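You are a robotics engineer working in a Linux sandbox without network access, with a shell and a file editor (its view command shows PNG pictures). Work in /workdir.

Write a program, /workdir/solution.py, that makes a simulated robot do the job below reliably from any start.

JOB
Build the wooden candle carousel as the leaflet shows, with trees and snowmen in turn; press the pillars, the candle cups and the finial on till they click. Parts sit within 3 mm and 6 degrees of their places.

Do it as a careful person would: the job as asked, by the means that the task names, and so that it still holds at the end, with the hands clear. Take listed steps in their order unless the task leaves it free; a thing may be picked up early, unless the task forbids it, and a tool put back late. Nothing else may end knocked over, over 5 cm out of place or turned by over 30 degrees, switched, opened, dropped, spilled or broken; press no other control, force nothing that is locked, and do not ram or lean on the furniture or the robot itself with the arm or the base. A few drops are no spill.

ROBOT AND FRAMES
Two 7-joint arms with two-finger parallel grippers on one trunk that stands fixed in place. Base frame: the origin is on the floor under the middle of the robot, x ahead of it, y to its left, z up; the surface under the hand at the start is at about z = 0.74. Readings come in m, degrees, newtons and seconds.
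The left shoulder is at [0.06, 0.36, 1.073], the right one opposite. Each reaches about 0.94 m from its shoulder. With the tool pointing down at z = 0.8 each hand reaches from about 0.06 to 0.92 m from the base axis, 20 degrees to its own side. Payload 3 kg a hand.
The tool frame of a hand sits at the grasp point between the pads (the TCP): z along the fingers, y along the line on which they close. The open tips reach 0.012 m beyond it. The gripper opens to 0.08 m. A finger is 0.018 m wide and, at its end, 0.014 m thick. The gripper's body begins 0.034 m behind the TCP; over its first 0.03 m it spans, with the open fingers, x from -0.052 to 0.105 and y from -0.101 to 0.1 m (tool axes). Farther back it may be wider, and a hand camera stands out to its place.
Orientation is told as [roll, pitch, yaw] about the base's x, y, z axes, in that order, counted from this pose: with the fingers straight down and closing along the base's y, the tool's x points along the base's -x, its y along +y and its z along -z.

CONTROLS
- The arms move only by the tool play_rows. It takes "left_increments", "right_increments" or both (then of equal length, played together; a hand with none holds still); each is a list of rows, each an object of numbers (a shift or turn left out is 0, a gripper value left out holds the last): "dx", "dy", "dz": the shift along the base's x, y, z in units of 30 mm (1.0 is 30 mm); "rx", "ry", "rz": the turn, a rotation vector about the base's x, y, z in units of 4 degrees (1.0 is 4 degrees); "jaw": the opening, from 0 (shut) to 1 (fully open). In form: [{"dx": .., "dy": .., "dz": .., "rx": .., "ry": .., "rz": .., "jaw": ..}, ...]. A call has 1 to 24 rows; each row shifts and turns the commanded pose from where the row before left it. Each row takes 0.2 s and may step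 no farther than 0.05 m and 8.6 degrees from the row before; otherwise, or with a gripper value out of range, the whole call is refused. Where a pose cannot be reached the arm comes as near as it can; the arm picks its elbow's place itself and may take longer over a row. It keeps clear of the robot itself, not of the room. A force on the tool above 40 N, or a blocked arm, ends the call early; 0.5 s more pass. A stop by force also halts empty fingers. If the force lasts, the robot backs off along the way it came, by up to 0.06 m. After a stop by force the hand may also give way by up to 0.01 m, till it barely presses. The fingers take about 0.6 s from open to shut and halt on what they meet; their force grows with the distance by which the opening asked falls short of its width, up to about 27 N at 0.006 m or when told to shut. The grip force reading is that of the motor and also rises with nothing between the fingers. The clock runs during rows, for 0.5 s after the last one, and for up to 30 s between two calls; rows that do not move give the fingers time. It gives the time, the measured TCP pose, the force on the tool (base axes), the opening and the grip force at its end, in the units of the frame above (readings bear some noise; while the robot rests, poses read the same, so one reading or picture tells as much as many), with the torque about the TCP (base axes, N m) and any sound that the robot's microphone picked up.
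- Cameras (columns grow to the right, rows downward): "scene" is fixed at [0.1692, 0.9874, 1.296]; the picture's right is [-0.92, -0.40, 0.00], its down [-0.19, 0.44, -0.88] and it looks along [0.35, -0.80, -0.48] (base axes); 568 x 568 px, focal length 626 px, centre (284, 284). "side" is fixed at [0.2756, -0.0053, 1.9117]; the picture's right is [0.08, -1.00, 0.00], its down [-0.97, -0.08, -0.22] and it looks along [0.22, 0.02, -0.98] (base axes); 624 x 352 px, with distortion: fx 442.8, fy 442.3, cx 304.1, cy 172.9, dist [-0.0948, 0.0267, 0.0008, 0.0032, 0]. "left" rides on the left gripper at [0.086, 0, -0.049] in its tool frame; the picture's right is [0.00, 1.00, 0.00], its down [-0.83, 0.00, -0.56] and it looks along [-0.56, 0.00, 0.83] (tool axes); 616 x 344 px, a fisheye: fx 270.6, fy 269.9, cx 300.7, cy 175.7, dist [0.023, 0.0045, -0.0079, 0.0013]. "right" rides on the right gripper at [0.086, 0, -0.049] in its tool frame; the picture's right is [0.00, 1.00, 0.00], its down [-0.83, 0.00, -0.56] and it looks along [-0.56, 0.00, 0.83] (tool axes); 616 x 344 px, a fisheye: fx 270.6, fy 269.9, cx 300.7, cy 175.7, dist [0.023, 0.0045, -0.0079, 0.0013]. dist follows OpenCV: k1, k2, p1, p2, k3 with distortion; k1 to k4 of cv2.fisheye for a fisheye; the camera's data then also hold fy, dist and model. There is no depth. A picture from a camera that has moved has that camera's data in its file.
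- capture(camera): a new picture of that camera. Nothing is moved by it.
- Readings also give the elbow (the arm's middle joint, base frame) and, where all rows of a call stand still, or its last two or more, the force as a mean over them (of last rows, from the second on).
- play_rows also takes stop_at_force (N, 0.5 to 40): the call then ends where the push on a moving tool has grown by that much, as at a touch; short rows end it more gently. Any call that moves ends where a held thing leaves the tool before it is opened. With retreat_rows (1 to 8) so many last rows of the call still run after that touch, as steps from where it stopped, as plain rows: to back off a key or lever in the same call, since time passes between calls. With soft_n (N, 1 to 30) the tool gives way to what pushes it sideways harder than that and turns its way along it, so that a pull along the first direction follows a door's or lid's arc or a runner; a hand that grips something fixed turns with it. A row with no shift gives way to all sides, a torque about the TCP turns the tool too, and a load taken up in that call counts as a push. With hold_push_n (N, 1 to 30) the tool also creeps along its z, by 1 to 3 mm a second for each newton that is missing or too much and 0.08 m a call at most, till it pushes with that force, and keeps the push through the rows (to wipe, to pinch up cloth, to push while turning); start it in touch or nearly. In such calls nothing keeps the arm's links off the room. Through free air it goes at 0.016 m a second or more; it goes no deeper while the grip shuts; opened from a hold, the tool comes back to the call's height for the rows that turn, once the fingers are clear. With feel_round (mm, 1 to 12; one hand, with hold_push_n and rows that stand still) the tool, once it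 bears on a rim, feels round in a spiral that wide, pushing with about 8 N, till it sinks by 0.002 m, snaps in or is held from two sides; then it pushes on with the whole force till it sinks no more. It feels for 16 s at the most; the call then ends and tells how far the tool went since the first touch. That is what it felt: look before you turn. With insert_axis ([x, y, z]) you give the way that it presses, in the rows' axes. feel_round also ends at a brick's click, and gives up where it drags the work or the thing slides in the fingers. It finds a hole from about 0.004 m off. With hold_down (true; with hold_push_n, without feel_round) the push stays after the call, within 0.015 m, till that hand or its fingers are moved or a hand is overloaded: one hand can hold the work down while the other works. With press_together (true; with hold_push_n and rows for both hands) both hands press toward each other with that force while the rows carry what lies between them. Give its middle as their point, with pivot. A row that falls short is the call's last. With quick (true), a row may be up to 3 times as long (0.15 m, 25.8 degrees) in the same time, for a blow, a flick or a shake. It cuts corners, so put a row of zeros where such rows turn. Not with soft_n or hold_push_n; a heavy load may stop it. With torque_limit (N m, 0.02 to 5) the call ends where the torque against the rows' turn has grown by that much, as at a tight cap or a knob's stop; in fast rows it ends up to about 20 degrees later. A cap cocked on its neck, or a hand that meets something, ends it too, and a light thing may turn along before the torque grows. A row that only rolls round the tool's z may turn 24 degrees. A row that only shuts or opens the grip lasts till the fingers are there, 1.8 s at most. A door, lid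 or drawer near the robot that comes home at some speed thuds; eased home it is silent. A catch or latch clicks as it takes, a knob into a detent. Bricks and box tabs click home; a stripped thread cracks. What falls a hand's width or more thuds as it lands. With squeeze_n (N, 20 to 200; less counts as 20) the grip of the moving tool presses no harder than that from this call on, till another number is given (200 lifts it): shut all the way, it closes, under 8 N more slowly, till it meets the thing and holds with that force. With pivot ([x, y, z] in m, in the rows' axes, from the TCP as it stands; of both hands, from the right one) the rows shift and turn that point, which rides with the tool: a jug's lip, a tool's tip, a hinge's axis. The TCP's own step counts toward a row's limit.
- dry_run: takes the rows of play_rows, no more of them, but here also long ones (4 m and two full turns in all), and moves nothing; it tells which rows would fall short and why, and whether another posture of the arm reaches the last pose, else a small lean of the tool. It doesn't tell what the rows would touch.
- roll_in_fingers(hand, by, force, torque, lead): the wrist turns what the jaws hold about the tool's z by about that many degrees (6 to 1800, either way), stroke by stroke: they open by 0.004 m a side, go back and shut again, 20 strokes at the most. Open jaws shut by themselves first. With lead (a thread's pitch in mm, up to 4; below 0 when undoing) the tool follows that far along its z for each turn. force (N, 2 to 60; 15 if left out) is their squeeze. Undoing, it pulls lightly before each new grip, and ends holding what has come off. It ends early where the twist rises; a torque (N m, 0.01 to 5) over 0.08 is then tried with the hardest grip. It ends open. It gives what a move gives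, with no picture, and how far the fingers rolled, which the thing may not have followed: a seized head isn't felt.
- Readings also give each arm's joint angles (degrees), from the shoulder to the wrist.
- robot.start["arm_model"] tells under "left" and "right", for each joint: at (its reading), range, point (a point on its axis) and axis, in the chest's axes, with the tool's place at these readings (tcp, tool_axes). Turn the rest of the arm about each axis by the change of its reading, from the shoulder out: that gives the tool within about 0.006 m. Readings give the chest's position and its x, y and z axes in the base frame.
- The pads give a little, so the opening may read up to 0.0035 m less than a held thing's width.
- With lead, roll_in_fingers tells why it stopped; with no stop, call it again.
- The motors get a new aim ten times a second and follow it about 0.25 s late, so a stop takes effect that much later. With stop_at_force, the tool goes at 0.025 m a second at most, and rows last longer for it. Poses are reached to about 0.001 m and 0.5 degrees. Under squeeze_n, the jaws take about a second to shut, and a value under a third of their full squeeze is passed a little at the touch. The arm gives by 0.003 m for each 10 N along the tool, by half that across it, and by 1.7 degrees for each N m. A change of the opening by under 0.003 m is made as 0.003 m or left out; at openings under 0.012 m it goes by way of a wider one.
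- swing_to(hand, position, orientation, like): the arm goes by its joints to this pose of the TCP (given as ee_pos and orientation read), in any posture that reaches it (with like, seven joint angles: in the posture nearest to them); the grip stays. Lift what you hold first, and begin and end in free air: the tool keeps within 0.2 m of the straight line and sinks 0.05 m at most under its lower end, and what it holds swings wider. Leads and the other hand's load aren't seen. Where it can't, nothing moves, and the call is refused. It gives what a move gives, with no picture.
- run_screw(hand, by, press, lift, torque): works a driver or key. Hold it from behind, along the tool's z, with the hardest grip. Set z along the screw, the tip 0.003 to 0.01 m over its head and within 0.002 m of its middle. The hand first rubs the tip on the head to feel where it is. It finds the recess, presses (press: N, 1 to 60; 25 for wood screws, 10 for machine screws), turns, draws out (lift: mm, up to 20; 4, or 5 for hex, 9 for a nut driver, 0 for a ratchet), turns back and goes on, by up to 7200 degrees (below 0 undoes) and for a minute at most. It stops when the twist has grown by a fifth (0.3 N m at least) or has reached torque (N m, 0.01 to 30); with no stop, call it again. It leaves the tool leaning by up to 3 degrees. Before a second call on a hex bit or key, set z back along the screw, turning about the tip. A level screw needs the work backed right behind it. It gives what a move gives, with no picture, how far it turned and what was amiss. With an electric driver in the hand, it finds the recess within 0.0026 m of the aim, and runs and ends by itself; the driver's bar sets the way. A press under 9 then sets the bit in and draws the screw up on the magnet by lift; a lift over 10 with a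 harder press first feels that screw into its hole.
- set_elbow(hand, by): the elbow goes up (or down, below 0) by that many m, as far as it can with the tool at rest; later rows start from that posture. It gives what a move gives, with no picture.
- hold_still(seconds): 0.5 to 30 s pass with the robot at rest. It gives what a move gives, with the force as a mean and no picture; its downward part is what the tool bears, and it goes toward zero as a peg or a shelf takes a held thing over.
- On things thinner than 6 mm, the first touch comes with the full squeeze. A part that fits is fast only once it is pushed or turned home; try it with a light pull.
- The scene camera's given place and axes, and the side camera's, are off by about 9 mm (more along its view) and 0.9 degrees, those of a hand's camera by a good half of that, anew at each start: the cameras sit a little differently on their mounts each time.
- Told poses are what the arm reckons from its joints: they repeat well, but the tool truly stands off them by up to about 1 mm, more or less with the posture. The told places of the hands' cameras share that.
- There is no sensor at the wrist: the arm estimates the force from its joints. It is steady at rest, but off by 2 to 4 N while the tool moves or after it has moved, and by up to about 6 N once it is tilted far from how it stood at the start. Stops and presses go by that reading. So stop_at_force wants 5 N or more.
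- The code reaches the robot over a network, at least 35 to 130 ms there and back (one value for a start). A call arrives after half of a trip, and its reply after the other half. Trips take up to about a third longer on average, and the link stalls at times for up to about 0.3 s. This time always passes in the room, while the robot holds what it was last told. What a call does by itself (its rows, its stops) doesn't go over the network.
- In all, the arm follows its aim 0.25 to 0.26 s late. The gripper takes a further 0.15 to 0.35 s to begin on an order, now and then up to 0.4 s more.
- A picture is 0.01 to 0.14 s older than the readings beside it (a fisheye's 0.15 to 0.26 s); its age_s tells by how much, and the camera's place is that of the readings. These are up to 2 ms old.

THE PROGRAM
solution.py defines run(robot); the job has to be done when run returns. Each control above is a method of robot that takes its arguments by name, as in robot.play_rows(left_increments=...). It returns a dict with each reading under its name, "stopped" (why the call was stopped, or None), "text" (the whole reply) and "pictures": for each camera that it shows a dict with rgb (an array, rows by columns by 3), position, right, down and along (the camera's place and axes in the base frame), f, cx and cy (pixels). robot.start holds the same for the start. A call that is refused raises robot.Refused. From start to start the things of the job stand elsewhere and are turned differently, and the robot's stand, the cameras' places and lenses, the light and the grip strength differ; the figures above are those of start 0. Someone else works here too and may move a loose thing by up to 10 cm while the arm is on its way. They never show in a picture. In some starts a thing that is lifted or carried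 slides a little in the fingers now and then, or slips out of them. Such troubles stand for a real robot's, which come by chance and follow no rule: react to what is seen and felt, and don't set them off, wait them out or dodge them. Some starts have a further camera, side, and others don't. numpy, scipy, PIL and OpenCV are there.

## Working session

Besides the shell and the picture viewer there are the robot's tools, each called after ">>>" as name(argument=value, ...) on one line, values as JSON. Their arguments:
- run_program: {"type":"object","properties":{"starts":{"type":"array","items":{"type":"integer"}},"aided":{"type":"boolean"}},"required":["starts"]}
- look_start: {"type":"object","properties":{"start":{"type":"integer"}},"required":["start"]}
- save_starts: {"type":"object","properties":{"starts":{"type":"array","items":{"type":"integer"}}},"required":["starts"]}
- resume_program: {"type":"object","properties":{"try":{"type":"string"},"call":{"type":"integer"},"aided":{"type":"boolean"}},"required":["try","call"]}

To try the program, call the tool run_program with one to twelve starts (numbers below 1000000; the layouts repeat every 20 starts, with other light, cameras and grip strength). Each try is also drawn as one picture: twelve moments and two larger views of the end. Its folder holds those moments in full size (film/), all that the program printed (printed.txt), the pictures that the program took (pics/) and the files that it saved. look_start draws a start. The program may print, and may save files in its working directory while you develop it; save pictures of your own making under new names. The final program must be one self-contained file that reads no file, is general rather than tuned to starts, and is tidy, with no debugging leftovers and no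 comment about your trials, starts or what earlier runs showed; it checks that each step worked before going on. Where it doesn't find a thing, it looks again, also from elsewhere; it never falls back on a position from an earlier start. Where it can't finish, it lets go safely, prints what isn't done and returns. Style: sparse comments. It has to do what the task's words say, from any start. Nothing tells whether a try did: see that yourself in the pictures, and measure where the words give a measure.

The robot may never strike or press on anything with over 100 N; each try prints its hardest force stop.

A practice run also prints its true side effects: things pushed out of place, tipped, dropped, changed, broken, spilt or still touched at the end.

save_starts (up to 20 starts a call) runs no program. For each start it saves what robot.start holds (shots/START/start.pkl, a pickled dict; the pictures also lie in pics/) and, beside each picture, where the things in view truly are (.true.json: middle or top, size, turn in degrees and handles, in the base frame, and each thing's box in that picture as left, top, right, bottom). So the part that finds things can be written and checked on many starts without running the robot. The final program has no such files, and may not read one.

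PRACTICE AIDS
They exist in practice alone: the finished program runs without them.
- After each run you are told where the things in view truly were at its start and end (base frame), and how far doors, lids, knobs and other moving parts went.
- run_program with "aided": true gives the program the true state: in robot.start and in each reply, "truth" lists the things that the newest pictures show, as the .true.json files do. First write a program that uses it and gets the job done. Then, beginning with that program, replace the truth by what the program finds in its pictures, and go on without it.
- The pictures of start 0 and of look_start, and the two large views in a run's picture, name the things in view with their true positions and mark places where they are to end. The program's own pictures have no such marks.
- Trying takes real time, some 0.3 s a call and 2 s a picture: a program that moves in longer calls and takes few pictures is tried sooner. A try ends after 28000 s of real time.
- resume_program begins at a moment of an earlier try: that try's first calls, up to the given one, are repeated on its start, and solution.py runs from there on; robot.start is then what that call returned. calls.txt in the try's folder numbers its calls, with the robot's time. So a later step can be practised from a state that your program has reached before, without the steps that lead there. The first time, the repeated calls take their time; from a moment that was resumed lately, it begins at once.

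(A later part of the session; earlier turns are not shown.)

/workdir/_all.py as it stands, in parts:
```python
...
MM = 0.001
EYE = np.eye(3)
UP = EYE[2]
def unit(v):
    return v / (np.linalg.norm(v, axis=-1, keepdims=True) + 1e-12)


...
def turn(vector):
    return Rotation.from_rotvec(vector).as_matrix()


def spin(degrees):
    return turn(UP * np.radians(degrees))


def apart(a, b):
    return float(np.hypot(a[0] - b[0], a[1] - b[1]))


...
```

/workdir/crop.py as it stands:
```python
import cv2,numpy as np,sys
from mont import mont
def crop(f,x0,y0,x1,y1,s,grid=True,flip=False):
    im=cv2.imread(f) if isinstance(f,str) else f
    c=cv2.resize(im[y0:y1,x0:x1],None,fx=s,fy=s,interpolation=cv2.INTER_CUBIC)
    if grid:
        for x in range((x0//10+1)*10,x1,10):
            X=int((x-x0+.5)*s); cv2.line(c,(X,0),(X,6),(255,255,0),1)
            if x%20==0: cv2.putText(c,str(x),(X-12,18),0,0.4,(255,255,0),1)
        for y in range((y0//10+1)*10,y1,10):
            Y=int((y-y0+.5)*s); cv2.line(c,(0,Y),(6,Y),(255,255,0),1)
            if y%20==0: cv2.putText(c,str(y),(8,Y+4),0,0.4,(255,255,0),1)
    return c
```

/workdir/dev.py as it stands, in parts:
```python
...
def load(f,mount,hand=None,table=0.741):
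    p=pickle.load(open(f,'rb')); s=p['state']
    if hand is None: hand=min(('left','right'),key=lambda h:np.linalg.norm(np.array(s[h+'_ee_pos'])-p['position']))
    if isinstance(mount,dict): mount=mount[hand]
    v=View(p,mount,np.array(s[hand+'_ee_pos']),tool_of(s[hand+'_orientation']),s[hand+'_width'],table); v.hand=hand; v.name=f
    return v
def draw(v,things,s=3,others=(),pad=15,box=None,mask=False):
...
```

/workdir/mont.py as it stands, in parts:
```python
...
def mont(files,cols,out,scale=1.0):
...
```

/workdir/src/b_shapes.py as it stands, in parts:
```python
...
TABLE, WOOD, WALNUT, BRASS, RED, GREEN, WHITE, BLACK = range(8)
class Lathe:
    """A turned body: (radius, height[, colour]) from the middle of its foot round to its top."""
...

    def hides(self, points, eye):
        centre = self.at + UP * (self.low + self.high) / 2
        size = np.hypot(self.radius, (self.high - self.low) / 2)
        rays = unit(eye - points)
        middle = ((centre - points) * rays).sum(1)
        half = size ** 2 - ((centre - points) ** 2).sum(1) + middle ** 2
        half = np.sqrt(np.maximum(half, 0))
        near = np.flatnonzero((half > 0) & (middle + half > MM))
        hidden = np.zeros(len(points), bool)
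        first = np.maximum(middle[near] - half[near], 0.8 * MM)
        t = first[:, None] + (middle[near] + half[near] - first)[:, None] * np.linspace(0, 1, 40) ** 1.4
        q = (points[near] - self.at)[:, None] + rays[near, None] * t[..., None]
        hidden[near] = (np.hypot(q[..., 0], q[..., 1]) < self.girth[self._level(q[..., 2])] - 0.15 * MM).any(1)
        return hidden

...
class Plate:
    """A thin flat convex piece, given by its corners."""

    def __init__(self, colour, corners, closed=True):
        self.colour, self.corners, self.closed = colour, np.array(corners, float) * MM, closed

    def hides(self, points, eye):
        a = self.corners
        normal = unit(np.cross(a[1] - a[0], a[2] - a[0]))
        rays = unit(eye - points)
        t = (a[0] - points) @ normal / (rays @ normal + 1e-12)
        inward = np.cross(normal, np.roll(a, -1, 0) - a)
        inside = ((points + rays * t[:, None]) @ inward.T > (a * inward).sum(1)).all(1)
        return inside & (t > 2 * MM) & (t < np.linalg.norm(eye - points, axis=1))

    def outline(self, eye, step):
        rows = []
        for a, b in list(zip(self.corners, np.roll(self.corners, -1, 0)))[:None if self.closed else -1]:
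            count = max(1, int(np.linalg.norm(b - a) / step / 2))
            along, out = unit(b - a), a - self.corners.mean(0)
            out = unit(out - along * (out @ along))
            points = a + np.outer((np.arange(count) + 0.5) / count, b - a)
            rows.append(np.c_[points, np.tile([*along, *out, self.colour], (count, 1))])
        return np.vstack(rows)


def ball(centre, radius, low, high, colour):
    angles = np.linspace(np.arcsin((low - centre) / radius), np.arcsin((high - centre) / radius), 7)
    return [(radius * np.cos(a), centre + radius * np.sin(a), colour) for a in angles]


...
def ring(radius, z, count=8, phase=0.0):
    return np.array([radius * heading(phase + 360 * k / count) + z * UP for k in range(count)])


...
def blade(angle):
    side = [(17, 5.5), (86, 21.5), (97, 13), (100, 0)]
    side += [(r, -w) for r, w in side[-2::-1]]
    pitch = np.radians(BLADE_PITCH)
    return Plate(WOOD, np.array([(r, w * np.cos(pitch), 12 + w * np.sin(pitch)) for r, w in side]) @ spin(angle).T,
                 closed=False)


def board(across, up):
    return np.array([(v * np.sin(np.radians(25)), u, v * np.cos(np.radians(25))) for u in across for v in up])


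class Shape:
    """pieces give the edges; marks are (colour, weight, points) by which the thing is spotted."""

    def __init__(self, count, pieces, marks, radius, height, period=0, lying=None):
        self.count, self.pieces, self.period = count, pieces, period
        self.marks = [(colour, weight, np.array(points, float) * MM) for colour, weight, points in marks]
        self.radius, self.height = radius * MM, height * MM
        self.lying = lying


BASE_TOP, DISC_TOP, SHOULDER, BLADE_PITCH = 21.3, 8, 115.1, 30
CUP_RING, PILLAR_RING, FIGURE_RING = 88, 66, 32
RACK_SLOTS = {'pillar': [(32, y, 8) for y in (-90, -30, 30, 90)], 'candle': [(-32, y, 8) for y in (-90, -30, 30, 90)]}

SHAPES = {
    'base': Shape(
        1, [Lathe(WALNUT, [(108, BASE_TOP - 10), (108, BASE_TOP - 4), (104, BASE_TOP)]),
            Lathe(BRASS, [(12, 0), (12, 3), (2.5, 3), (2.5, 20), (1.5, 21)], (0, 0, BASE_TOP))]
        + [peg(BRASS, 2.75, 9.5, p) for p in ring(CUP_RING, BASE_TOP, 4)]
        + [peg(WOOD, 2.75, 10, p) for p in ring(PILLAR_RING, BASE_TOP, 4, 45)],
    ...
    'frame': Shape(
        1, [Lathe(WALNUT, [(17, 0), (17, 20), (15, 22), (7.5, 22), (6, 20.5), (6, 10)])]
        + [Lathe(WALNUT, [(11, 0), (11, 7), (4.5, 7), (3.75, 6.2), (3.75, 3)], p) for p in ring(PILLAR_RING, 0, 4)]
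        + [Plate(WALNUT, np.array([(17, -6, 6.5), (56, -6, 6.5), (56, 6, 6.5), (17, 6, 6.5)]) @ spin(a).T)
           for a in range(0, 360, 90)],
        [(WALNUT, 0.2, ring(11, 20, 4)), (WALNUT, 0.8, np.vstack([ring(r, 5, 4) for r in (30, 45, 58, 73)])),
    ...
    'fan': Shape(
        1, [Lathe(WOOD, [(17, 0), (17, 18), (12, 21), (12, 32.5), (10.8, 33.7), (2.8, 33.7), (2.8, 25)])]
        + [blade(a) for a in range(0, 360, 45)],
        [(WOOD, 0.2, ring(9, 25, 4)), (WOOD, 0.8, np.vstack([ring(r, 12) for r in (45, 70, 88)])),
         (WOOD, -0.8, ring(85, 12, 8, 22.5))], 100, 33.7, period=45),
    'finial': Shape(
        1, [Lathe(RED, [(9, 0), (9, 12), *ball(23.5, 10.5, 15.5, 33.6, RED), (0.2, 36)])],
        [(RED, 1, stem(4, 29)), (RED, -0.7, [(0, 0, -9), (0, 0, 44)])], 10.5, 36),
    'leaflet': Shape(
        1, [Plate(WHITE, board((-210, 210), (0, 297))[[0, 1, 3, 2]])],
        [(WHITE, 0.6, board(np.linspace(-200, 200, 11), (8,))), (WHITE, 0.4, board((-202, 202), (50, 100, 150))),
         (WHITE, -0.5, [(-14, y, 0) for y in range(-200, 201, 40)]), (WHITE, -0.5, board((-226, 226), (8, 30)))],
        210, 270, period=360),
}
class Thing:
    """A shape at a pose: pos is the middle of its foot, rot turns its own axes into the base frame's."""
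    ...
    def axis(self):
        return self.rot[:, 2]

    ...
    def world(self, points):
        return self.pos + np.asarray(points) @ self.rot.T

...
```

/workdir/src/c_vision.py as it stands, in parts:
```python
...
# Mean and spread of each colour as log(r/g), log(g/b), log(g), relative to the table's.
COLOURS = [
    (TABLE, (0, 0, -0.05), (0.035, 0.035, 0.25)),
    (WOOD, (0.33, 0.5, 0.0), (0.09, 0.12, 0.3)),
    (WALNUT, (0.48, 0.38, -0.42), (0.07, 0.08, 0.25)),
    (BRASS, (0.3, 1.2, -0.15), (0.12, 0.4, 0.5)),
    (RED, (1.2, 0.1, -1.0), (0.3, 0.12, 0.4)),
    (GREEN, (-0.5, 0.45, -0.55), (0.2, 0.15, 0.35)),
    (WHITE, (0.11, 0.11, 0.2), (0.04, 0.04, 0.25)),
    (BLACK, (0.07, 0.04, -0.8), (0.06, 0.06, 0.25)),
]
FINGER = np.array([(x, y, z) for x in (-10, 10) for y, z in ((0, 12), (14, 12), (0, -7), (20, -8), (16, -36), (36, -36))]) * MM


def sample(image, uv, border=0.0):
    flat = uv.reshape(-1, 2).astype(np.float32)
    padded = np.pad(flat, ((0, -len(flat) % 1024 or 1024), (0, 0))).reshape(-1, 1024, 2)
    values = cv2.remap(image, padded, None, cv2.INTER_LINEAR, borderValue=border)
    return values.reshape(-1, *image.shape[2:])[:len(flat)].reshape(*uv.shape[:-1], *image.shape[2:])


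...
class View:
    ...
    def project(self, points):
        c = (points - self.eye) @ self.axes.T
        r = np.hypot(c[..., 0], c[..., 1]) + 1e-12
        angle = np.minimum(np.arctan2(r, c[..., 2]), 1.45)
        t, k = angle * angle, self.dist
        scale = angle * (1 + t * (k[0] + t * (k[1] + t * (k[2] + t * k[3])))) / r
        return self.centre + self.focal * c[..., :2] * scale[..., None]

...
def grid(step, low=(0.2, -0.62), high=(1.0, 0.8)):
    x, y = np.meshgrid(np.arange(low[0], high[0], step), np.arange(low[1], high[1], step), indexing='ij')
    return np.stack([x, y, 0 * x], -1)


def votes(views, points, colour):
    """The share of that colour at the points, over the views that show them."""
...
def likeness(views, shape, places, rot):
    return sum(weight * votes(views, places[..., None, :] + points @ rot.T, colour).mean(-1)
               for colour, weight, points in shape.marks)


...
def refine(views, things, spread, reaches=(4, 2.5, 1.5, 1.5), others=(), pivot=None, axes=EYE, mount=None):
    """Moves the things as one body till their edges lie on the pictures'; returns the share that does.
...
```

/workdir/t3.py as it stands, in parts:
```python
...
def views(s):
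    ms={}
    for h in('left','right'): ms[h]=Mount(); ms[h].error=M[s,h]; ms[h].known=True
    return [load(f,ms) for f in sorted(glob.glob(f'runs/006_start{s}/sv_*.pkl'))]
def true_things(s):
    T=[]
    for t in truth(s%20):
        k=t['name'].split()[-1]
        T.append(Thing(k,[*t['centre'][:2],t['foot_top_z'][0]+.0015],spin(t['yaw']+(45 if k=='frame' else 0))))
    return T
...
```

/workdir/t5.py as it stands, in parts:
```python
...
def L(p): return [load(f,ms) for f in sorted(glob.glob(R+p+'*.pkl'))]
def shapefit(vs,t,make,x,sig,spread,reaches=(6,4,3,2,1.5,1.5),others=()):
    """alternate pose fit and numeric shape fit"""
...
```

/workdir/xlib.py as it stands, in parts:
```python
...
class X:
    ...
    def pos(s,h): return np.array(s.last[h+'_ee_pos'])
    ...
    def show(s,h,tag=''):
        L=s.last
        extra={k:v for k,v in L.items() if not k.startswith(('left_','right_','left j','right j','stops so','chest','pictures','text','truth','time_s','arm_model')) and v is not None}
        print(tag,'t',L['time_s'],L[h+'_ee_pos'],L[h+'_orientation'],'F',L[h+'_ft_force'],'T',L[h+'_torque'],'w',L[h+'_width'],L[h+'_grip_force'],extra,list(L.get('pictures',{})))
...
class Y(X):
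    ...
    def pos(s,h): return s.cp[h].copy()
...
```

```bash
cd /workdir; python3 - <<'E'
import re
p='src/b_shapes.py'; s=open(p).read()
s=s.replace('''    """A thin flat convex piece, given by its corners."""

    def __init__(self, colour, corners, closed=True):
        self.colour, self.corners, self.closed = colour, np.array(corners, float) * MM, closed
''','''    """A thin flat convex piece, given by its corners; sides picks the edges that show."""

    def __init__(self, colour, corners, sides=slice(None)):
        self.colour, self.corners, self.sides = colour, np.array(corners, float) * MM, sides
''')
s=s.replace("[:None if self.closed else -1]","[self.sides]")
s=s.replace('''    side = [(17, 5.5), (86, 21.5), (97, 13), (100, 0)]
    side += [(r, -w) for r, w in side[-2::-1]]
    pitch = np.radians(BLADE_PITCH)
    return Plate(WOOD, np.array([(r, w * np.cos(pitch), 12 + w * np.sin(pitch)) for r, w in side]) @ spin(angle).T,
                 closed=False)
''','''    side = [(17, 4.8), (85, 20), (96, 14), (100, 0), (96, -14), (85, -20), (17, -4.8)]
    return Plate(WOOD, np.array([(r, 0.92 * w, 11.4 + 0.39 * w) for r, w in side]) @ spin(angle).T, slice(6))


def slab(x, y, z):
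    return np.array([(x[0], y[0], z), (x[1], y[0], z), (x[1], y[1], z), (x[0], y[1], z)], float)
''')
s=s.replace("BASE_TOP, DISC_TOP, SHOULDER, BLADE_PITCH = 21.3, 8, 115.1, 30","BASE_TOP, DISC_TOP, SHOULDER = 21.3, 8, 115.1")
s=s.replace('''        + [Lathe(WALNUT, [(11, 0), (11, 7), (4.5, 7), (3.75, 6.2), (3.75, 3)], p) for p in ring(PILLAR_RING, 0, 4)]
        + [Plate(WALNUT, np.array([(17, -6, 6.5), (56, -6, 6.5), (56, 6, 6.5), (17, 6, 6.5)]) @ spin(a).T)
           for a in range(0, 360, 90)],''','''        + [Lathe(WALNUT, [(11, 0), (11, 7), (3.75, 7), (3.75, 3)], p) for p in ring(PILLAR_RING, 0, 4)]
        + [Plate(WALNUT, slab((16, 57), (-7, 7), z) @ spin(a).T, slice(0, 4, 2))
           for a in range(0, 360, 90) for z in (0, 7)],''')
s=s.replace("(15, 22), (7.5, 22), (6, 20.5), (6, 10)","(15, 22), (6, 22), (6, 10)")
s=s.replace("[(17, 0), (17, 18), (12, 21), (12, 32.5), (10.8, 33.7), (2.8, 33.7), (2.8, 25)]","[(12, 0), (17, 4), (17, 18.1), (12, 21.3), (12, 33), (10.8, 34.2), (2.8, 34.2), (2.8, 25)]")
s=s.replace("100, 33.7, period=45","100, 34.2, period=45")
s=s.replace("[(9, 0), (9, 12), *ball(23.5, 10.5, 15.5, 33.6, RED), (0.2, 36)]","[(8.8, 0), (8.8, 11), *ball(22.8, 10.8, 14.4, 33.3, RED), (0.2, 35.3)]").replace("10.5, 36),","10.8, 35.3),")
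open(p,'w').write(s)
p='src/c_vision.py'; s=open(p).read()
a=s.index("COLOURS = ["); b=s.index("FINGER =")
s=s[:a]+'''COLOURS = [
    (TABLE, (0, 0, -0.02), (0.018, 0.018, 0.1)),
    (TABLE, (0.02, 0.015, -0.3), (0.03, 0.03, 0.2)),
    (WOOD, (0.33, 0.46, -0.45), (0.05, 0.05, 0.25)),
    (WOOD, (0.25, 0.38, -0.02), (0.035, 0.04, 0.15)),
    (WOOD, (0.15, 0.28, 0.24), (0.05, 0.045, 0.12)),
    (WALNUT, (0.35, 0.26, -0.46), (0.04, 0.04, 0.18)),
    (WALNUT, (0.45, 0.33, -1.1), (0.07, 0.06, 0.3)),
    (BRASS, (0.38, 1.17, -0.75), (0.07, 0.2, 0.3)),
    (BRASS, (0.28, 0.82, -0.3), (0.05, 0.1, 0.25)),
    (BRASS, (0.1, 0.6, 0.3), (0.08, 0.15, 0.25)),
    (RED, (1.15, 0.13, -1.3), (0.12, 0.06, 0.3)),
    (RED, (0.85, 0.08, -0.75), (0.14, 0.05, 0.25)),
    (GREEN, (-0.38, 0.34, -0.6), (0.09, 0.06, 0.28)),
    (WHITE, (0.08, 0.07, 0.05), (0.03, 0.022, 0.2)),
    (WHITE, (0.05, 0.05, 0.3), (0.03, 0.025, 0.1)),
    (BLACK, (0.05, 0.0, -0.85), (0.03, 0.03, 0.28)),
]
'''+s[b:]
open(p,'w').write(s)
E
cat > t6.py <<'E'
from t5 import *
ims=[]
vs=L('rack')+L('base_right')[:3]
SHAPES['rack']=Shape(1,[],[],130,22); t=Thing('rack',(0.6263,-0.0825,0.741),spin(0.7))
mk=lambda x:[Plate(WOOD,slab((x[0],x[1]),(-x[2],x[2]),x[3])),Plate(WOOD,slab((x[4],x[5]),(-x[6],x[6]),x[7]))]
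oth=[Thing(k,t.world(np.array(p)*MM)) for k in RACK_SLOTS for p in RACK_SLOTS[k]]
shapefit(vs,t,mk,[-55,52,117,8,-48,-16,115,22],[3,3,3,1,3,3,3,1],(.1,1,.01,0,0,1),(10,8,6,4,3,2,1.5),oth)
ims+=[draw(v,[t]+oth,1.5) for v in vs[:3]]
vs=L('base_')+L('snowman'); t=Thing('leaflet',(0.605+0.234,0.172+0.043,0.741),spin(-3.6))
def bd(w,h,a,z): return [(v*np.sin(np.radians(a)),u,z+v*np.cos(np.radians(a))) for u,v in((-w,0),(-w,h),(w,h),(w,0))]
mk=lambda x:[Plate(WHITE,bd(*x))]
import t3
shapefit(vs+t3.views(107),t,mk,[210,297,30,3],[3,10,2,2],(4,4,.01,0,0,1),(10,8,6,4,3,2,1.5))
ims+=[draw(v,[t],1,box=(0,0,616,344)) for v in t3.views(107)[1:4]]
mont(ims,3,'v/a.jpg')
# in-hand
R5='runs/005_start7/'; ims=[]
base=Thing('base',(0.6056,0.172,0.741),spin(92.5)); tt=Thing('turntable',(0.6056,0.172,0.765),spin(20))
for n,kind,g in(('sn_grip','snowman',38),('sn_lift','snowman',38),('sn_over','snowman',38),('sn_near0.003','snowman',38),('sn_near0.0','snowman',38),('sn_on','snowman',38),('pi_grip','pillar',108),('pi_lift','pillar',108),('pi_over','pillar',108),('pi_on','pillar',108)):
    v=load(R5+n+'.pkl',ms); p=Thing(kind,v.tcp-UP*g*MM); y=v.tool[:,1]; ax=np.c_[np.cross(y,UP),y,UP]
    q=refine([v],[p],(1.5,.4,1.5,.4,4,0),(5,3,2,1.5,1.5),pivot=v.tcp,axes=ax)
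    txt=''; th=[p]
    if 'grip' not in n and 'lift' not in n:
        qb=refine([v],[base],(2,2,.5,0,0,1),(4,2,1.5,1.5),[tt,p]); qt=refine([v],[tt],(2,2,.5,0,0,3),(4,2,1.5,1.5),[p]); th+=[base,tt]
        pegs=tt.world(ring(32,8,4)*MM) if kind=='snowman' else base.world(ring(66,BASE_TOP,4,45)*MM)
        d=min(pegs-p.pos,key=np.linalg.norm); txt='base %.2f %s tt %.2f %s %.1f  peg-foot %s'%(qb,base.pos,qt,tt.pos,tt.yaw,(d@ax*1000).round(2))
    print(n,'%.2f'%q,((p.pos-v.tcp)@ax*1000).round(2),'lean',np.degrees(p.axis@ax)[:2].round(2),txt)
    ims.append(draw(v,th,2,box=(150,40,450,344),mask=True))
mont(ims[1:9],4,'v/b.jpg')
E
python3 t6.py
```

```text
rack [-48.54  55.67 119.85   6.67 -48.86 -13.32 120.    18.93] q 0.79 [ 0.625  -0.0823  0.741 ] [0. 0. 1.] 0.40182269391567954
leaflet [210.4  303.17  30.04   3.94] q 0.93 [0.8387 0.2157 0.741 ] [0. 0. 1.] -3.3822490444068367
sn_grip 0.76 [  1.35   0.58 -37.77] lean [-1.02  0.14] 
sn_lift 0.82 [  1.05   0.63 -37.73] lean [-0.8   0.11] 
sn_over 0.87 [  1.04   0.65 -37.95] lean [-0.93  0.22] base 0.92 [0.6057 0.1724 0.7407] tt 0.94 [0.6067 0.1728 0.765 ] 21.6  peg-foot [  1.02  -0.52 -68.93]
sn_near0.003 0.87 [  1.25   0.43 -37.85] lean [-1.12  0.24] base 0.94 [0.6058 0.1722 0.7407] tt 0.96 [0.6068 0.1726 0.7655] 21.6  peg-foot [  4.07  -0.83 -13.72]
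sn_near0.0 0.83 [  2.31   0.45 -37.94] lean [-2.75  0.25] base 0.93 [0.6061 0.1723 0.7407] tt 0.93 [0.6072 0.1724 0.7656] 18.9  peg-foot [ -0.83  -0.23 -13.3 ]
sn_on 0.84 [  0.83   0.37 -37.94] lean [-0.45  0.23] base 0.92 [0.6058 0.1722 0.7409] tt 0.95 [0.6066 0.1723 0.7658] 18.5  peg-foot [ 0.41  0.07 -8.3 ]
pi_grip 0.92 [   0.04    0.53 -107.96] lean [-0.14  0.14] 
pi_lift 0.92 [  -0.27    0.23 -107.86] lean [-0.18  0.16] 
pi_over 0.83 [   0.15    0.22 -107.53] lean [-0.52  0.11] base 0.93 [0.6059 0.1718 0.7408] tt 0.71 [0.6067 0.1723 0.765 ] 19.6  peg-foot [ -0.12   0.54 -20.43]
pi_on 0.82 [  -0.45    0.52 -107.64] lean [-0.16 -0.06] base 0.99 [0.6057 0.1719 0.7409] tt 0.78 [0.6065 0.1725 0.7649] 19.6  peg-foot [ 0.13  0.   -0.33]
```

View /workdir/v/a.jpg

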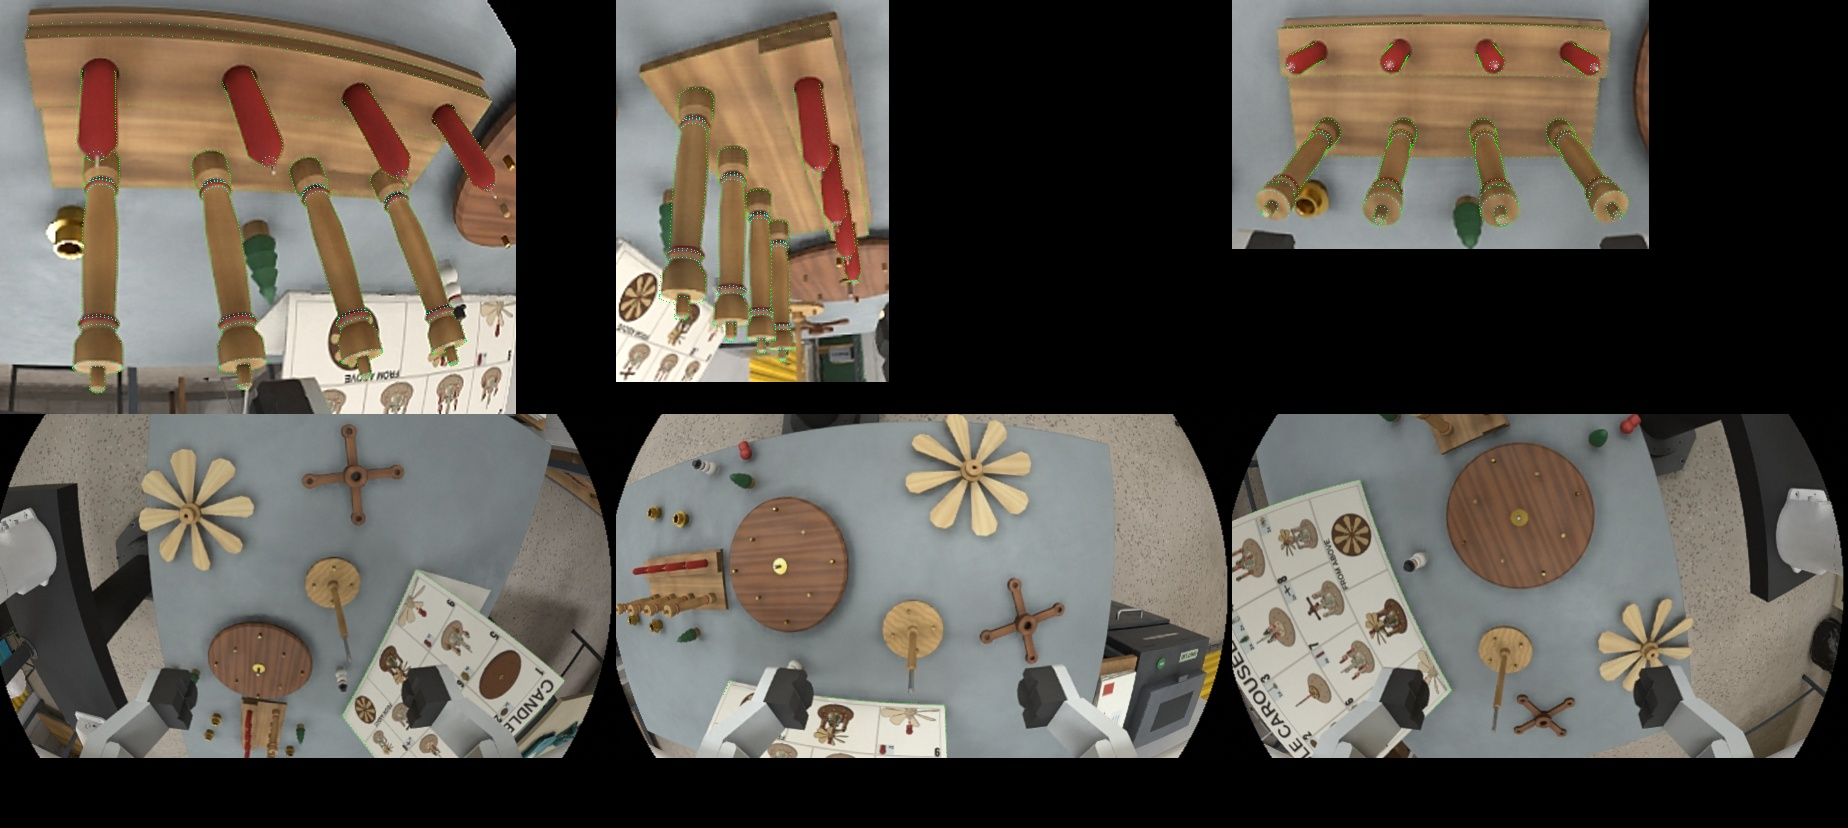

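View /workdir/v/b.jpg

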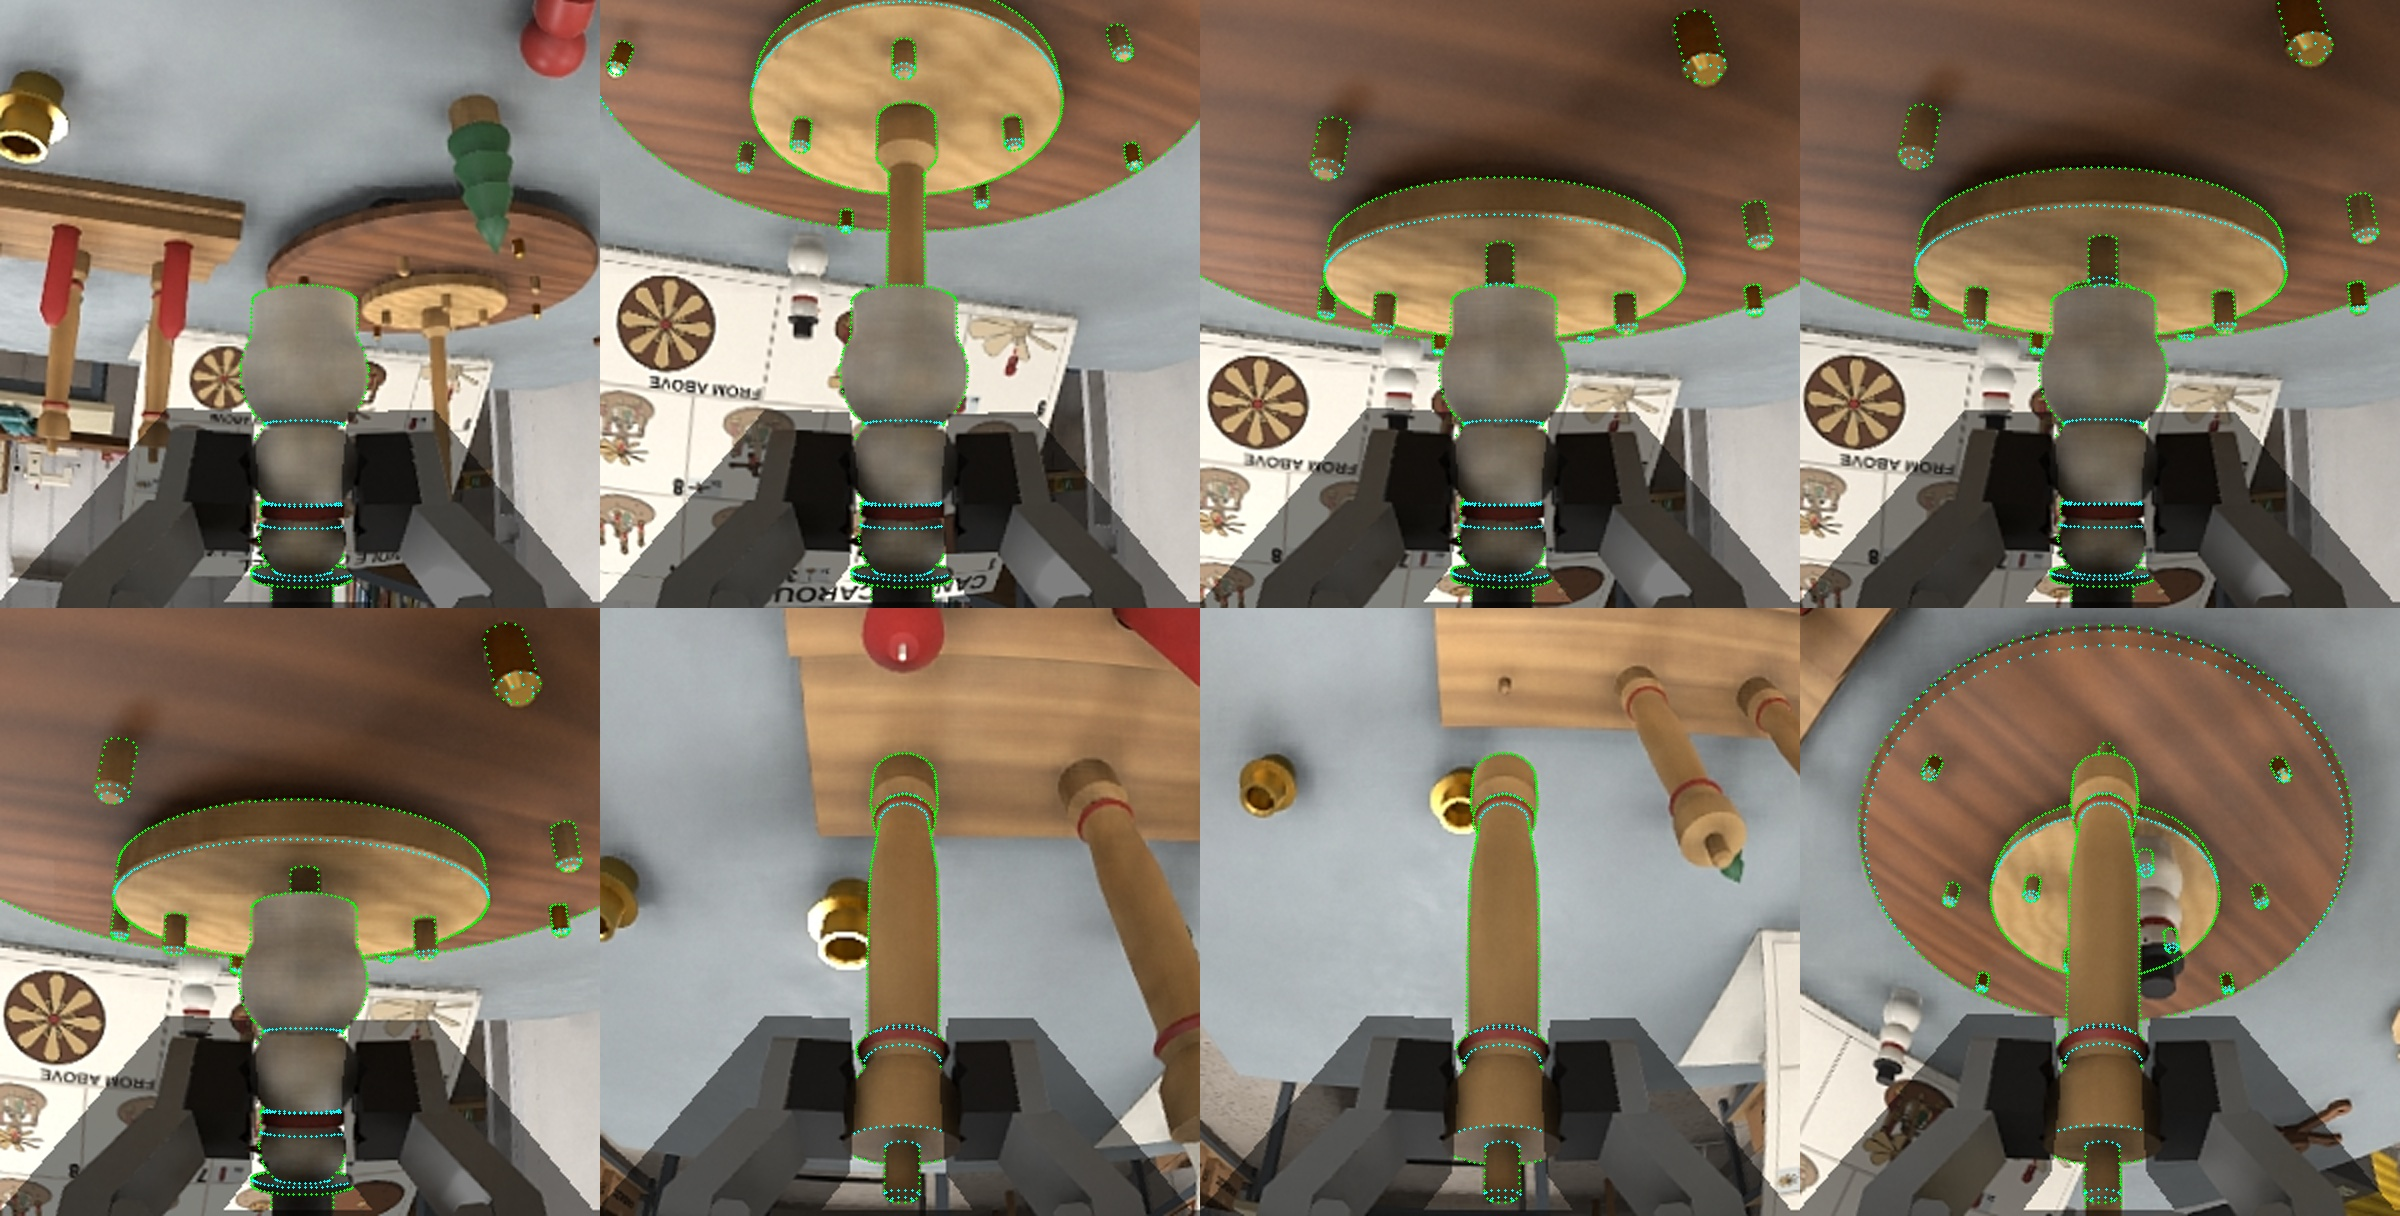

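```bash
cd /workdir; python3 - <<'E'
p='src/b_shapes.py'; s=open(p).read()
s=s.replace("return np.array([(v * np.sin(np.radians(25)), u, v * np.cos(np.radians(25))) for u in across for v in up])","return np.array([(0.5 * v, u, 4 + 0.866 * v) for u in across for v in up])")
s=s.replace("(0, 297))[[0, 1, 3, 2]])","(0, 302))[[0, 1, 3, 2]])")
s=s.replace('''    def __init__(self, count, pieces, marks, radius, height, period=0, lying=None):''','''    def __init__(self, count, pieces, marks, radius, height, period=0):''')
s=s.replace('''        self.lying = lying
''','''
    def rests(self):
        """The other ways it can lie on a table, as (tip angle, height of the middle of its foot)."""
        lathes = [p for p in self.pieces if isinstance(p, Lathe) and not p.at[:2].any()]
        volume = [(p.low + np.arange(len(p.girth)) * 0.1 * MM, np.maximum(p.girth, 0) ** 2) for p in lathes]
        centre = np.array([0, np.average(*np.hstack(volume)[:1], weights=np.hstack(volume)[1])])
        points = np.vstack([p.profile for p in lathes])
        hull = cv2.convexHull(np.float32(np.vstack([points, points * (-1, 1)]) / MM))[:, 0] * MM
        found = []
        for a, b in zip(hull, np.roll(hull, -1, 0)):
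            along = unit(b - a)
            out = along[::-1] * (1, -1)
            out *= np.sign(out @ (a - centre))
            if out[0] > -0.01 and out[1] > -0.99 and min((centre - a) @ along, (b - centre) @ along) > 1.5 * MM:
                found.append((np.arctan2(out[0], -out[1]), float(out @ a)))
        return found
''')
s=s.replace("RACK_SLOTS = {'pillar': [(32, y, 8) for y in (-90, -30, 30, 90)], 'candle': [(-32, y, 8) for y in (-90, -30, 30, 90)]}","RACK_SLOTS = np.array([(x, y, 7.3) for x in (-32, 32) for y in (-90, -30, 30, 90)]) * MM")
s=s.replace('''    'leaflet': Shape(''','''    'rack': Shape(
        1, [Plate(WOOD, slab((-55.5, 55.5), (-120, 120), z)) for z in (0, 7)],
        [(WOOD, 1, [(x, y, 8) for x in (-46, 0, 46) for y in (-112, -60, 0, 60, 112)]),
         (WOOD, -0.4, [(x, y, 8) for x in (-68, 68) for y in (-112, -60, 0, 60, 112)]),
         (WOOD, -0.4, [(x, y, 8) for x in (-46, 0, 46) for y in (-131, 131)])], 132, 20, period=180),
    'leaflet': Shape(''')
s=s.replace("(WHITE, -0.5, board((-226, 226), (8, 30)))],\n        210, 270","(WHITE, -0.5, board((-226, 226), (8, 30)))],\n        210, 266")
s=s.replace('''    def hides(self, points, eye):
        hidden = np.zeros(len(points), bool)
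        rays, middle''','''    def posts(self):
        """Upright cylinders (x, y, radius, top) that enclose it."""
        if self.kind == 'leaflet':
            rows = [(*p, 9) for p in board(range(-210, 211, 15), range(18, 320, 16))]
        elif self.kind == 'rack':
            rows = [(x, y, 20, 22) for x in (-36, 0, 36) for y in range(-100, 101, 20)]
        elif self.kind == 'frame':
            rows = [(0, 0, 22, 17)] + [(*p, 7 + r // 15) for r in (26, 36, 46, 56, 66) for p in ring(r, 7, 4)]
        elif self.kind == 'fan':
            rows = [(0, 0, 20, 101), (0, 0, 34, 12)]
        elif self.standing:
            rows = [(*p.at[:2] / MM, (p.at[2] + z) / MM, r / MM) for p in self.shape.pieces
                    for i, (r, z) in enumerate(p.profile)
                    if not any(q >= r - 0.3 * MM and (w > z or w == z and j > i) for j, (q, w) in enumerate(p.profile))]
        else:
            rows = [(0, 0, (p.low + i * 0.1 * MM) / MM, p.girth[max(i - 40, 0):i + 41].max() / MM)
                    for p in self.shape.pieces if not p.at[:2].any() for i in range(1, len(p.girth) + 38, 80)]
        rows = np.array(rows, float) * MM
        at = self.world(rows[:, :3])
        return np.c_[at[:, :2], rows[:, 3], at[:, 2] + rows[:, 3] * (not self.standing)]

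    def hides(self, points, eye):
        hidden = np.zeros(len(points), bool)
        rays, middle''')
open(p,'w').write(s)
p='src/c_vision.py'; s=open(p).read()
s+='''def overlaps(thing, others):
    mine = thing.posts()
    for other in others:
        theirs = other.posts()
        gaps = np.linalg.norm(mine[:, None, :2] - theirs[:, :2], axis=2) - mine[:, None, 2] - theirs[:, 2]
        if gaps.min() < -6 * MM and thing.pos[2] < theirs[gaps.min(0) < -6 * MM, 3].max() - 14 * MM:
            return True
    return False


def slack(thing, shift):
    """How freely a fit may move a thing that rests on something."""
    if thing.standing:
        return shift, shift, 0.7, 0, 0, 3 * bool(thing.shape.period)
    return shift, shift, 1, 3, 3, 8


def best_yaw(views, thing):
    """Turns a disc with pegs to where its pegs show."""
    pegs = np.array([p.at + UP * z * MM for p in thing.shape.pieces if p.at[:2].any() for z in (4, 7)])
    scores = []
    for yaw in range(0, 90, 2):
        points = thing.pos + pegs @ spin(yaw).T
        score = 0.0
        for view in views:
            side = unit(np.cross(points - view.eye, UP)) * 6 * MM
            uv = view.project(np.array([points, points + side, points - side]))
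            tone = sample(view.contrast, uv)
            both = np.sqrt(np.maximum(((tone[0] - tone[1]) * (tone[0] - tone[2])).sum(1), 0))
            score += (np.minimum(both, 30) * sample(view.clear, uv).min(0)).sum()
        scores.append(score)
    thing.rot = spin(2 * np.argmax(scores))


def candidates(views, kind, level, rests, area):
    """Likely poses of a kind on a level surface, as (score, thing), best first."""
    shape = SHAPES[kind]
    cell = 8 * MM if shape.radius > 0.04 else 4 * MM
    places = grid(cell, *area).reshape(-1, 3)
    colour, _, points = shape.marks[0]
    key = points.mean(0) if shape.radius < 0.04 or kind == 'leaflet' else UP * points[:, 2].mean()
    found = []
    for tip, lift in rests:
        tipped = turn([0, tip, 0])
        period = 360 if 0.1 < tip < 3 else shape.period * (kind not in ('base', 'turntable'))
        yaws = range(-24, 25, 3) if kind == 'leaflet' else np.arange(0, period or 1, 15 if period == 360 else 6)
        spots = places + UP * (level + lift + (tipped @ key)[2])
        strength = votes(views, spots, colour)
        order = np.argsort(-strength)[:min(int((strength > 0.25).sum()), 2500)]
        for yaw in yaws if len(order) else ():
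            rot = spin(yaw) @ tipped
            feet = spots[order] - rot @ key
            scores = likeness(views, shape, feet, rot)
            found += [(scores[i], feet[i], rot) for i in np.argsort(-scores)[:300] if scores[i] > 0.2]
    kept = []
    for score, foot, rot in sorted(found, key=lambda f: -f[0]):
        thing = Thing(kind, foot, rot)
        if all(apart(thing.middle, k.middle) > min(1.3 * shape.radius, 0.04) or thing.axis @ k.axis < 0.5
               for _, k in kept):
            kept.append((score, thing))
            if len(kept) >= 6 + 2 * shape.count:
                break
    return kept


def confirm(views, thing, others, shift=3):
    """Fits the thing to the pictures; returns how well edges and colours then agree (0 to 1)."""
    reaches = (7, 4, 2.5, 1.5, 1.5) if thing.shape.radius > 0.04 else (4, 2.5, 1.5, 1.5)
    if thing.kind in ('base', 'turntable') and thing.standing and shift > 3:
        refine(views, [thing], (shift, shift, 0.7, 0, 0, 0), reaches[:3], others)
        best_yaw(views, thing)
    share = refine(views, [thing], slack(thing, shift), reaches, others, thing.middle)
    return share * agreement(views, thing, others)


def agreement(views, thing, others):
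    """The share of the thing's open marks that show their colour."""
    total = seen = 0.0
    for view in views:
        for colour, weight, points in thing.shape.marks:
            if weight > 0:
                points = thing.world(points)
                uv = view.project(points)
                shown = sample(view.clear, uv) / (((points - view.eye) ** 2).sum(-1) + 0.01)
                for other in others:
                    shown[other.hides(points, view.eye)] = 0
                total += weight * (shown * sample(view.colours[colour], uv)).mean()
                seen += weight * shown.mean()
    return total / (seen + 0.3)


'''
open(p,'w').write(s)
E
cat > t7.py <<'E'
from dev import *
import t3
for k in SHAPES:
    if k not in('rack','leaflet'): print(k,[(round(np.degrees(a)),round(b*1000,1)) for a,b in SHAPES[k].rests()],len(Thing(k,(0,0,0)).posts()))
AREA=((0.2,-0.62),(1.0,0.8))
for s in map(int,sys.argv[1:]):
    vs=t3.views(s); T=t3.true_things(s); known=[]; print('==',s)
    for kind in('base','leaflet','rack','fan','turntable','frame','candle','pillar','cup','tree','snowman','finial'):
        t0=time.time(); sh=SHAPES[kind]
        if kind in('candle','pillar'):
            rack=known[2]; C=[(likeness(vs,sh,p[None],EYE)[0],Thing(kind,p)) for p in rack.world(RACK_SLOTS)]
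        else: C=candidates(vs,kind,0.742,sh.rests() if kind=='finial' else [(0,0)],AREA)
        out=[]
        for sc,t in C:
            if kind not in('candle','pillar') and overlaps(t,known): continue
            out.append((confirm(vs,t,known,5),sc,t))
        out.sort(key=lambda o:-o[0]-o[1]); txt=''; n=0
        for q,sc,t in out:
            if n>sh.count: break
            if overlaps(t,[k for k in known if k.kind==kind]): continue
            d=min([apart(t.pos,o.pos) for o in T if o.kind==kind]+[9])*1000
            txt+=(' | ' if n==sh.count else ' ')+'%.2f/%.2f'%(sc,q)+('(%.0f)'%d if d<20 else '')
            if n<sh.count: known.append(t)
            n+=1
        print(kind,txt,'%.1fs'%(time.time()-t0))
    mont([draw(v,known,1.5,box=(0,0,616,344)) for v in (vs[2],vs[4],vs[7],vs[9])],2,f'v/s{s}.jpg')
E
python3 t7.py 100 101 102 103
```

```text
base [(180, 21.3)] 31
turntable [(104, 47.6)] 19
tree [(95, 13.6)] 5
snowman [(94, 12.9), (180, 60.6)] 7
pillar [(180, 124.6), (90, 10.0)] 4
cup [(113, 20.5), (180, 27.7), (71, 10.4)] 3
candle [(180, 62.7), (90, 6.9)] 4
frame [(180, 22.0), (90, 17.0)] 21
fan [(109, 21.9), (180, 34.2), (90, 17.0)] 2
finial [(85, 8.8)] 5
== 100
base  0.72/0.82(2) 3.8s
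leaflet  0.94/0.88 | 0.43/0.49 1.6s
rack  0.76/0.67 | 0.46/0.08 1.4s
fan  0.93/0.83(1) 1.6s
turntable  0.91/0.66(1) 0.4s
frame  0.92/0.80(1) 0.7s
candle  0.99/0.87(2) 0.98/0.87(1) 0.98/0.83(2) 0.98/0.82(2) | 0.00/0.00 0.4s
pillar  0.72/0.76(3) 0.65/0.74 0.61/0.74 0.63/0.71(2) | 0.00/0.12 0.8s
cup  0.95/0.78(1) 0.95/0.77 0.96/0.71 0.81/0.70(1) 0.3s
tree  0.98/0.75(2) 0.98/0.71(1) | 0.50/0.09(16) 0.4s
snowman  1.06/0.76(2) 0.84/0.57(1) | 1.03/0.20 1.1s
finial  0.98/0.84 | 0.97/0.62 0.7s
== 101
base  0.61/0.79(2) 3.8s
leaflet  0.90/0.90 1.7s
rack  0.64/0.57 | 0.48/0.07 1.4s
fan  0.94/0.84(1) 1.9s
turntable  0.91/0.73(1) 0.4s
frame  0.90/0.76(1) 1.0s
candle  0.98/0.81(1) 0.98/0.80(2) 0.98/0.79(1) 0.98/0.79(2) | 0.00/0.00 0.5s
pillar  0.79/0.74(2) 0.73/0.73(2) 0.72/0.73 0.70/0.71 | -0.08/0.13 0.8s
cup  0.96/0.75 0.94/0.71 0.94/0.68(3) 0.95/0.66(2) 0.3s
tree  0.97/0.67(0) 0.98/0.64(2) 0.4s
snowman  1.02/0.63(2) 1.05/0.57(2) | 0.80/0.23 1.1s
finial  0.98/0.89 | 0.98/0.63 0.7s
== 102
base  0.61/0.77(1) 3.9s
leaflet  0.37/0.30 | 0.25/0.25 1.7s
rack  0.69/0.62 | 0.46/0.07 1.4s
fan  0.85/0.77(1) 1.5s
turntable  0.90/0.76(0) 0.4s
frame  0.92/0.83(1) 1.0s
candle  0.99/0.80(1) 0.98/0.80(1) 0.99/0.79(1) 0.99/0.77(1) | 0.00/0.00 0.5s
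pillar  0.76/0.77 0.79/0.71(1) 0.74/0.72(1) 0.69/0.68 | -0.03/0.19 0.9s
cup  0.96/0.77(2) 0.92/0.72 0.88/0.73(1) 0.88/0.67 0.4s
tree  0.99/0.71(1) 0.99/0.71(2) 0.6s
snowman  1.03/0.63(1) 1.02/0.59(1) | 0.80/0.24 1.1s
finial  0.98/0.93 | 0.98/0.55 0.7s
== 103
base  0.76/0.66(2) 3.9s
leaflet  0.91/0.72 1.7s
rack  0.71/0.54 | 0.49/0.10 1.3s
fan  0.95/0.90(0) 1.5s
turntable  0.93/0.72(1) 0.4s
frame  0.89/0.78(1) 1.0s
candle  0.98/0.68(1) 0.97/0.66(1) 0.96/0.61(1) 0.97/0.57(1) | 0.00/0.00 0.4s
pillar  0.77/0.64 0.77/0.58(1) 0.70/0.58 0.69/0.56(1) | -0.03/0.14 0.8s
cup  0.96/0.69(2) 0.96/0.60 0.95/0.60(1) 0.81/0.58 0.3s
tree  0.98/0.60(2) 0.95/0.63(1) | 0.25/0.02 0.7s
snowman  1.07/0.57(0) 0.99/0.45(1) | 0.76/0.25 1.1s
finial  0.98/0.77 | 0.96/0.63 0.7s
```

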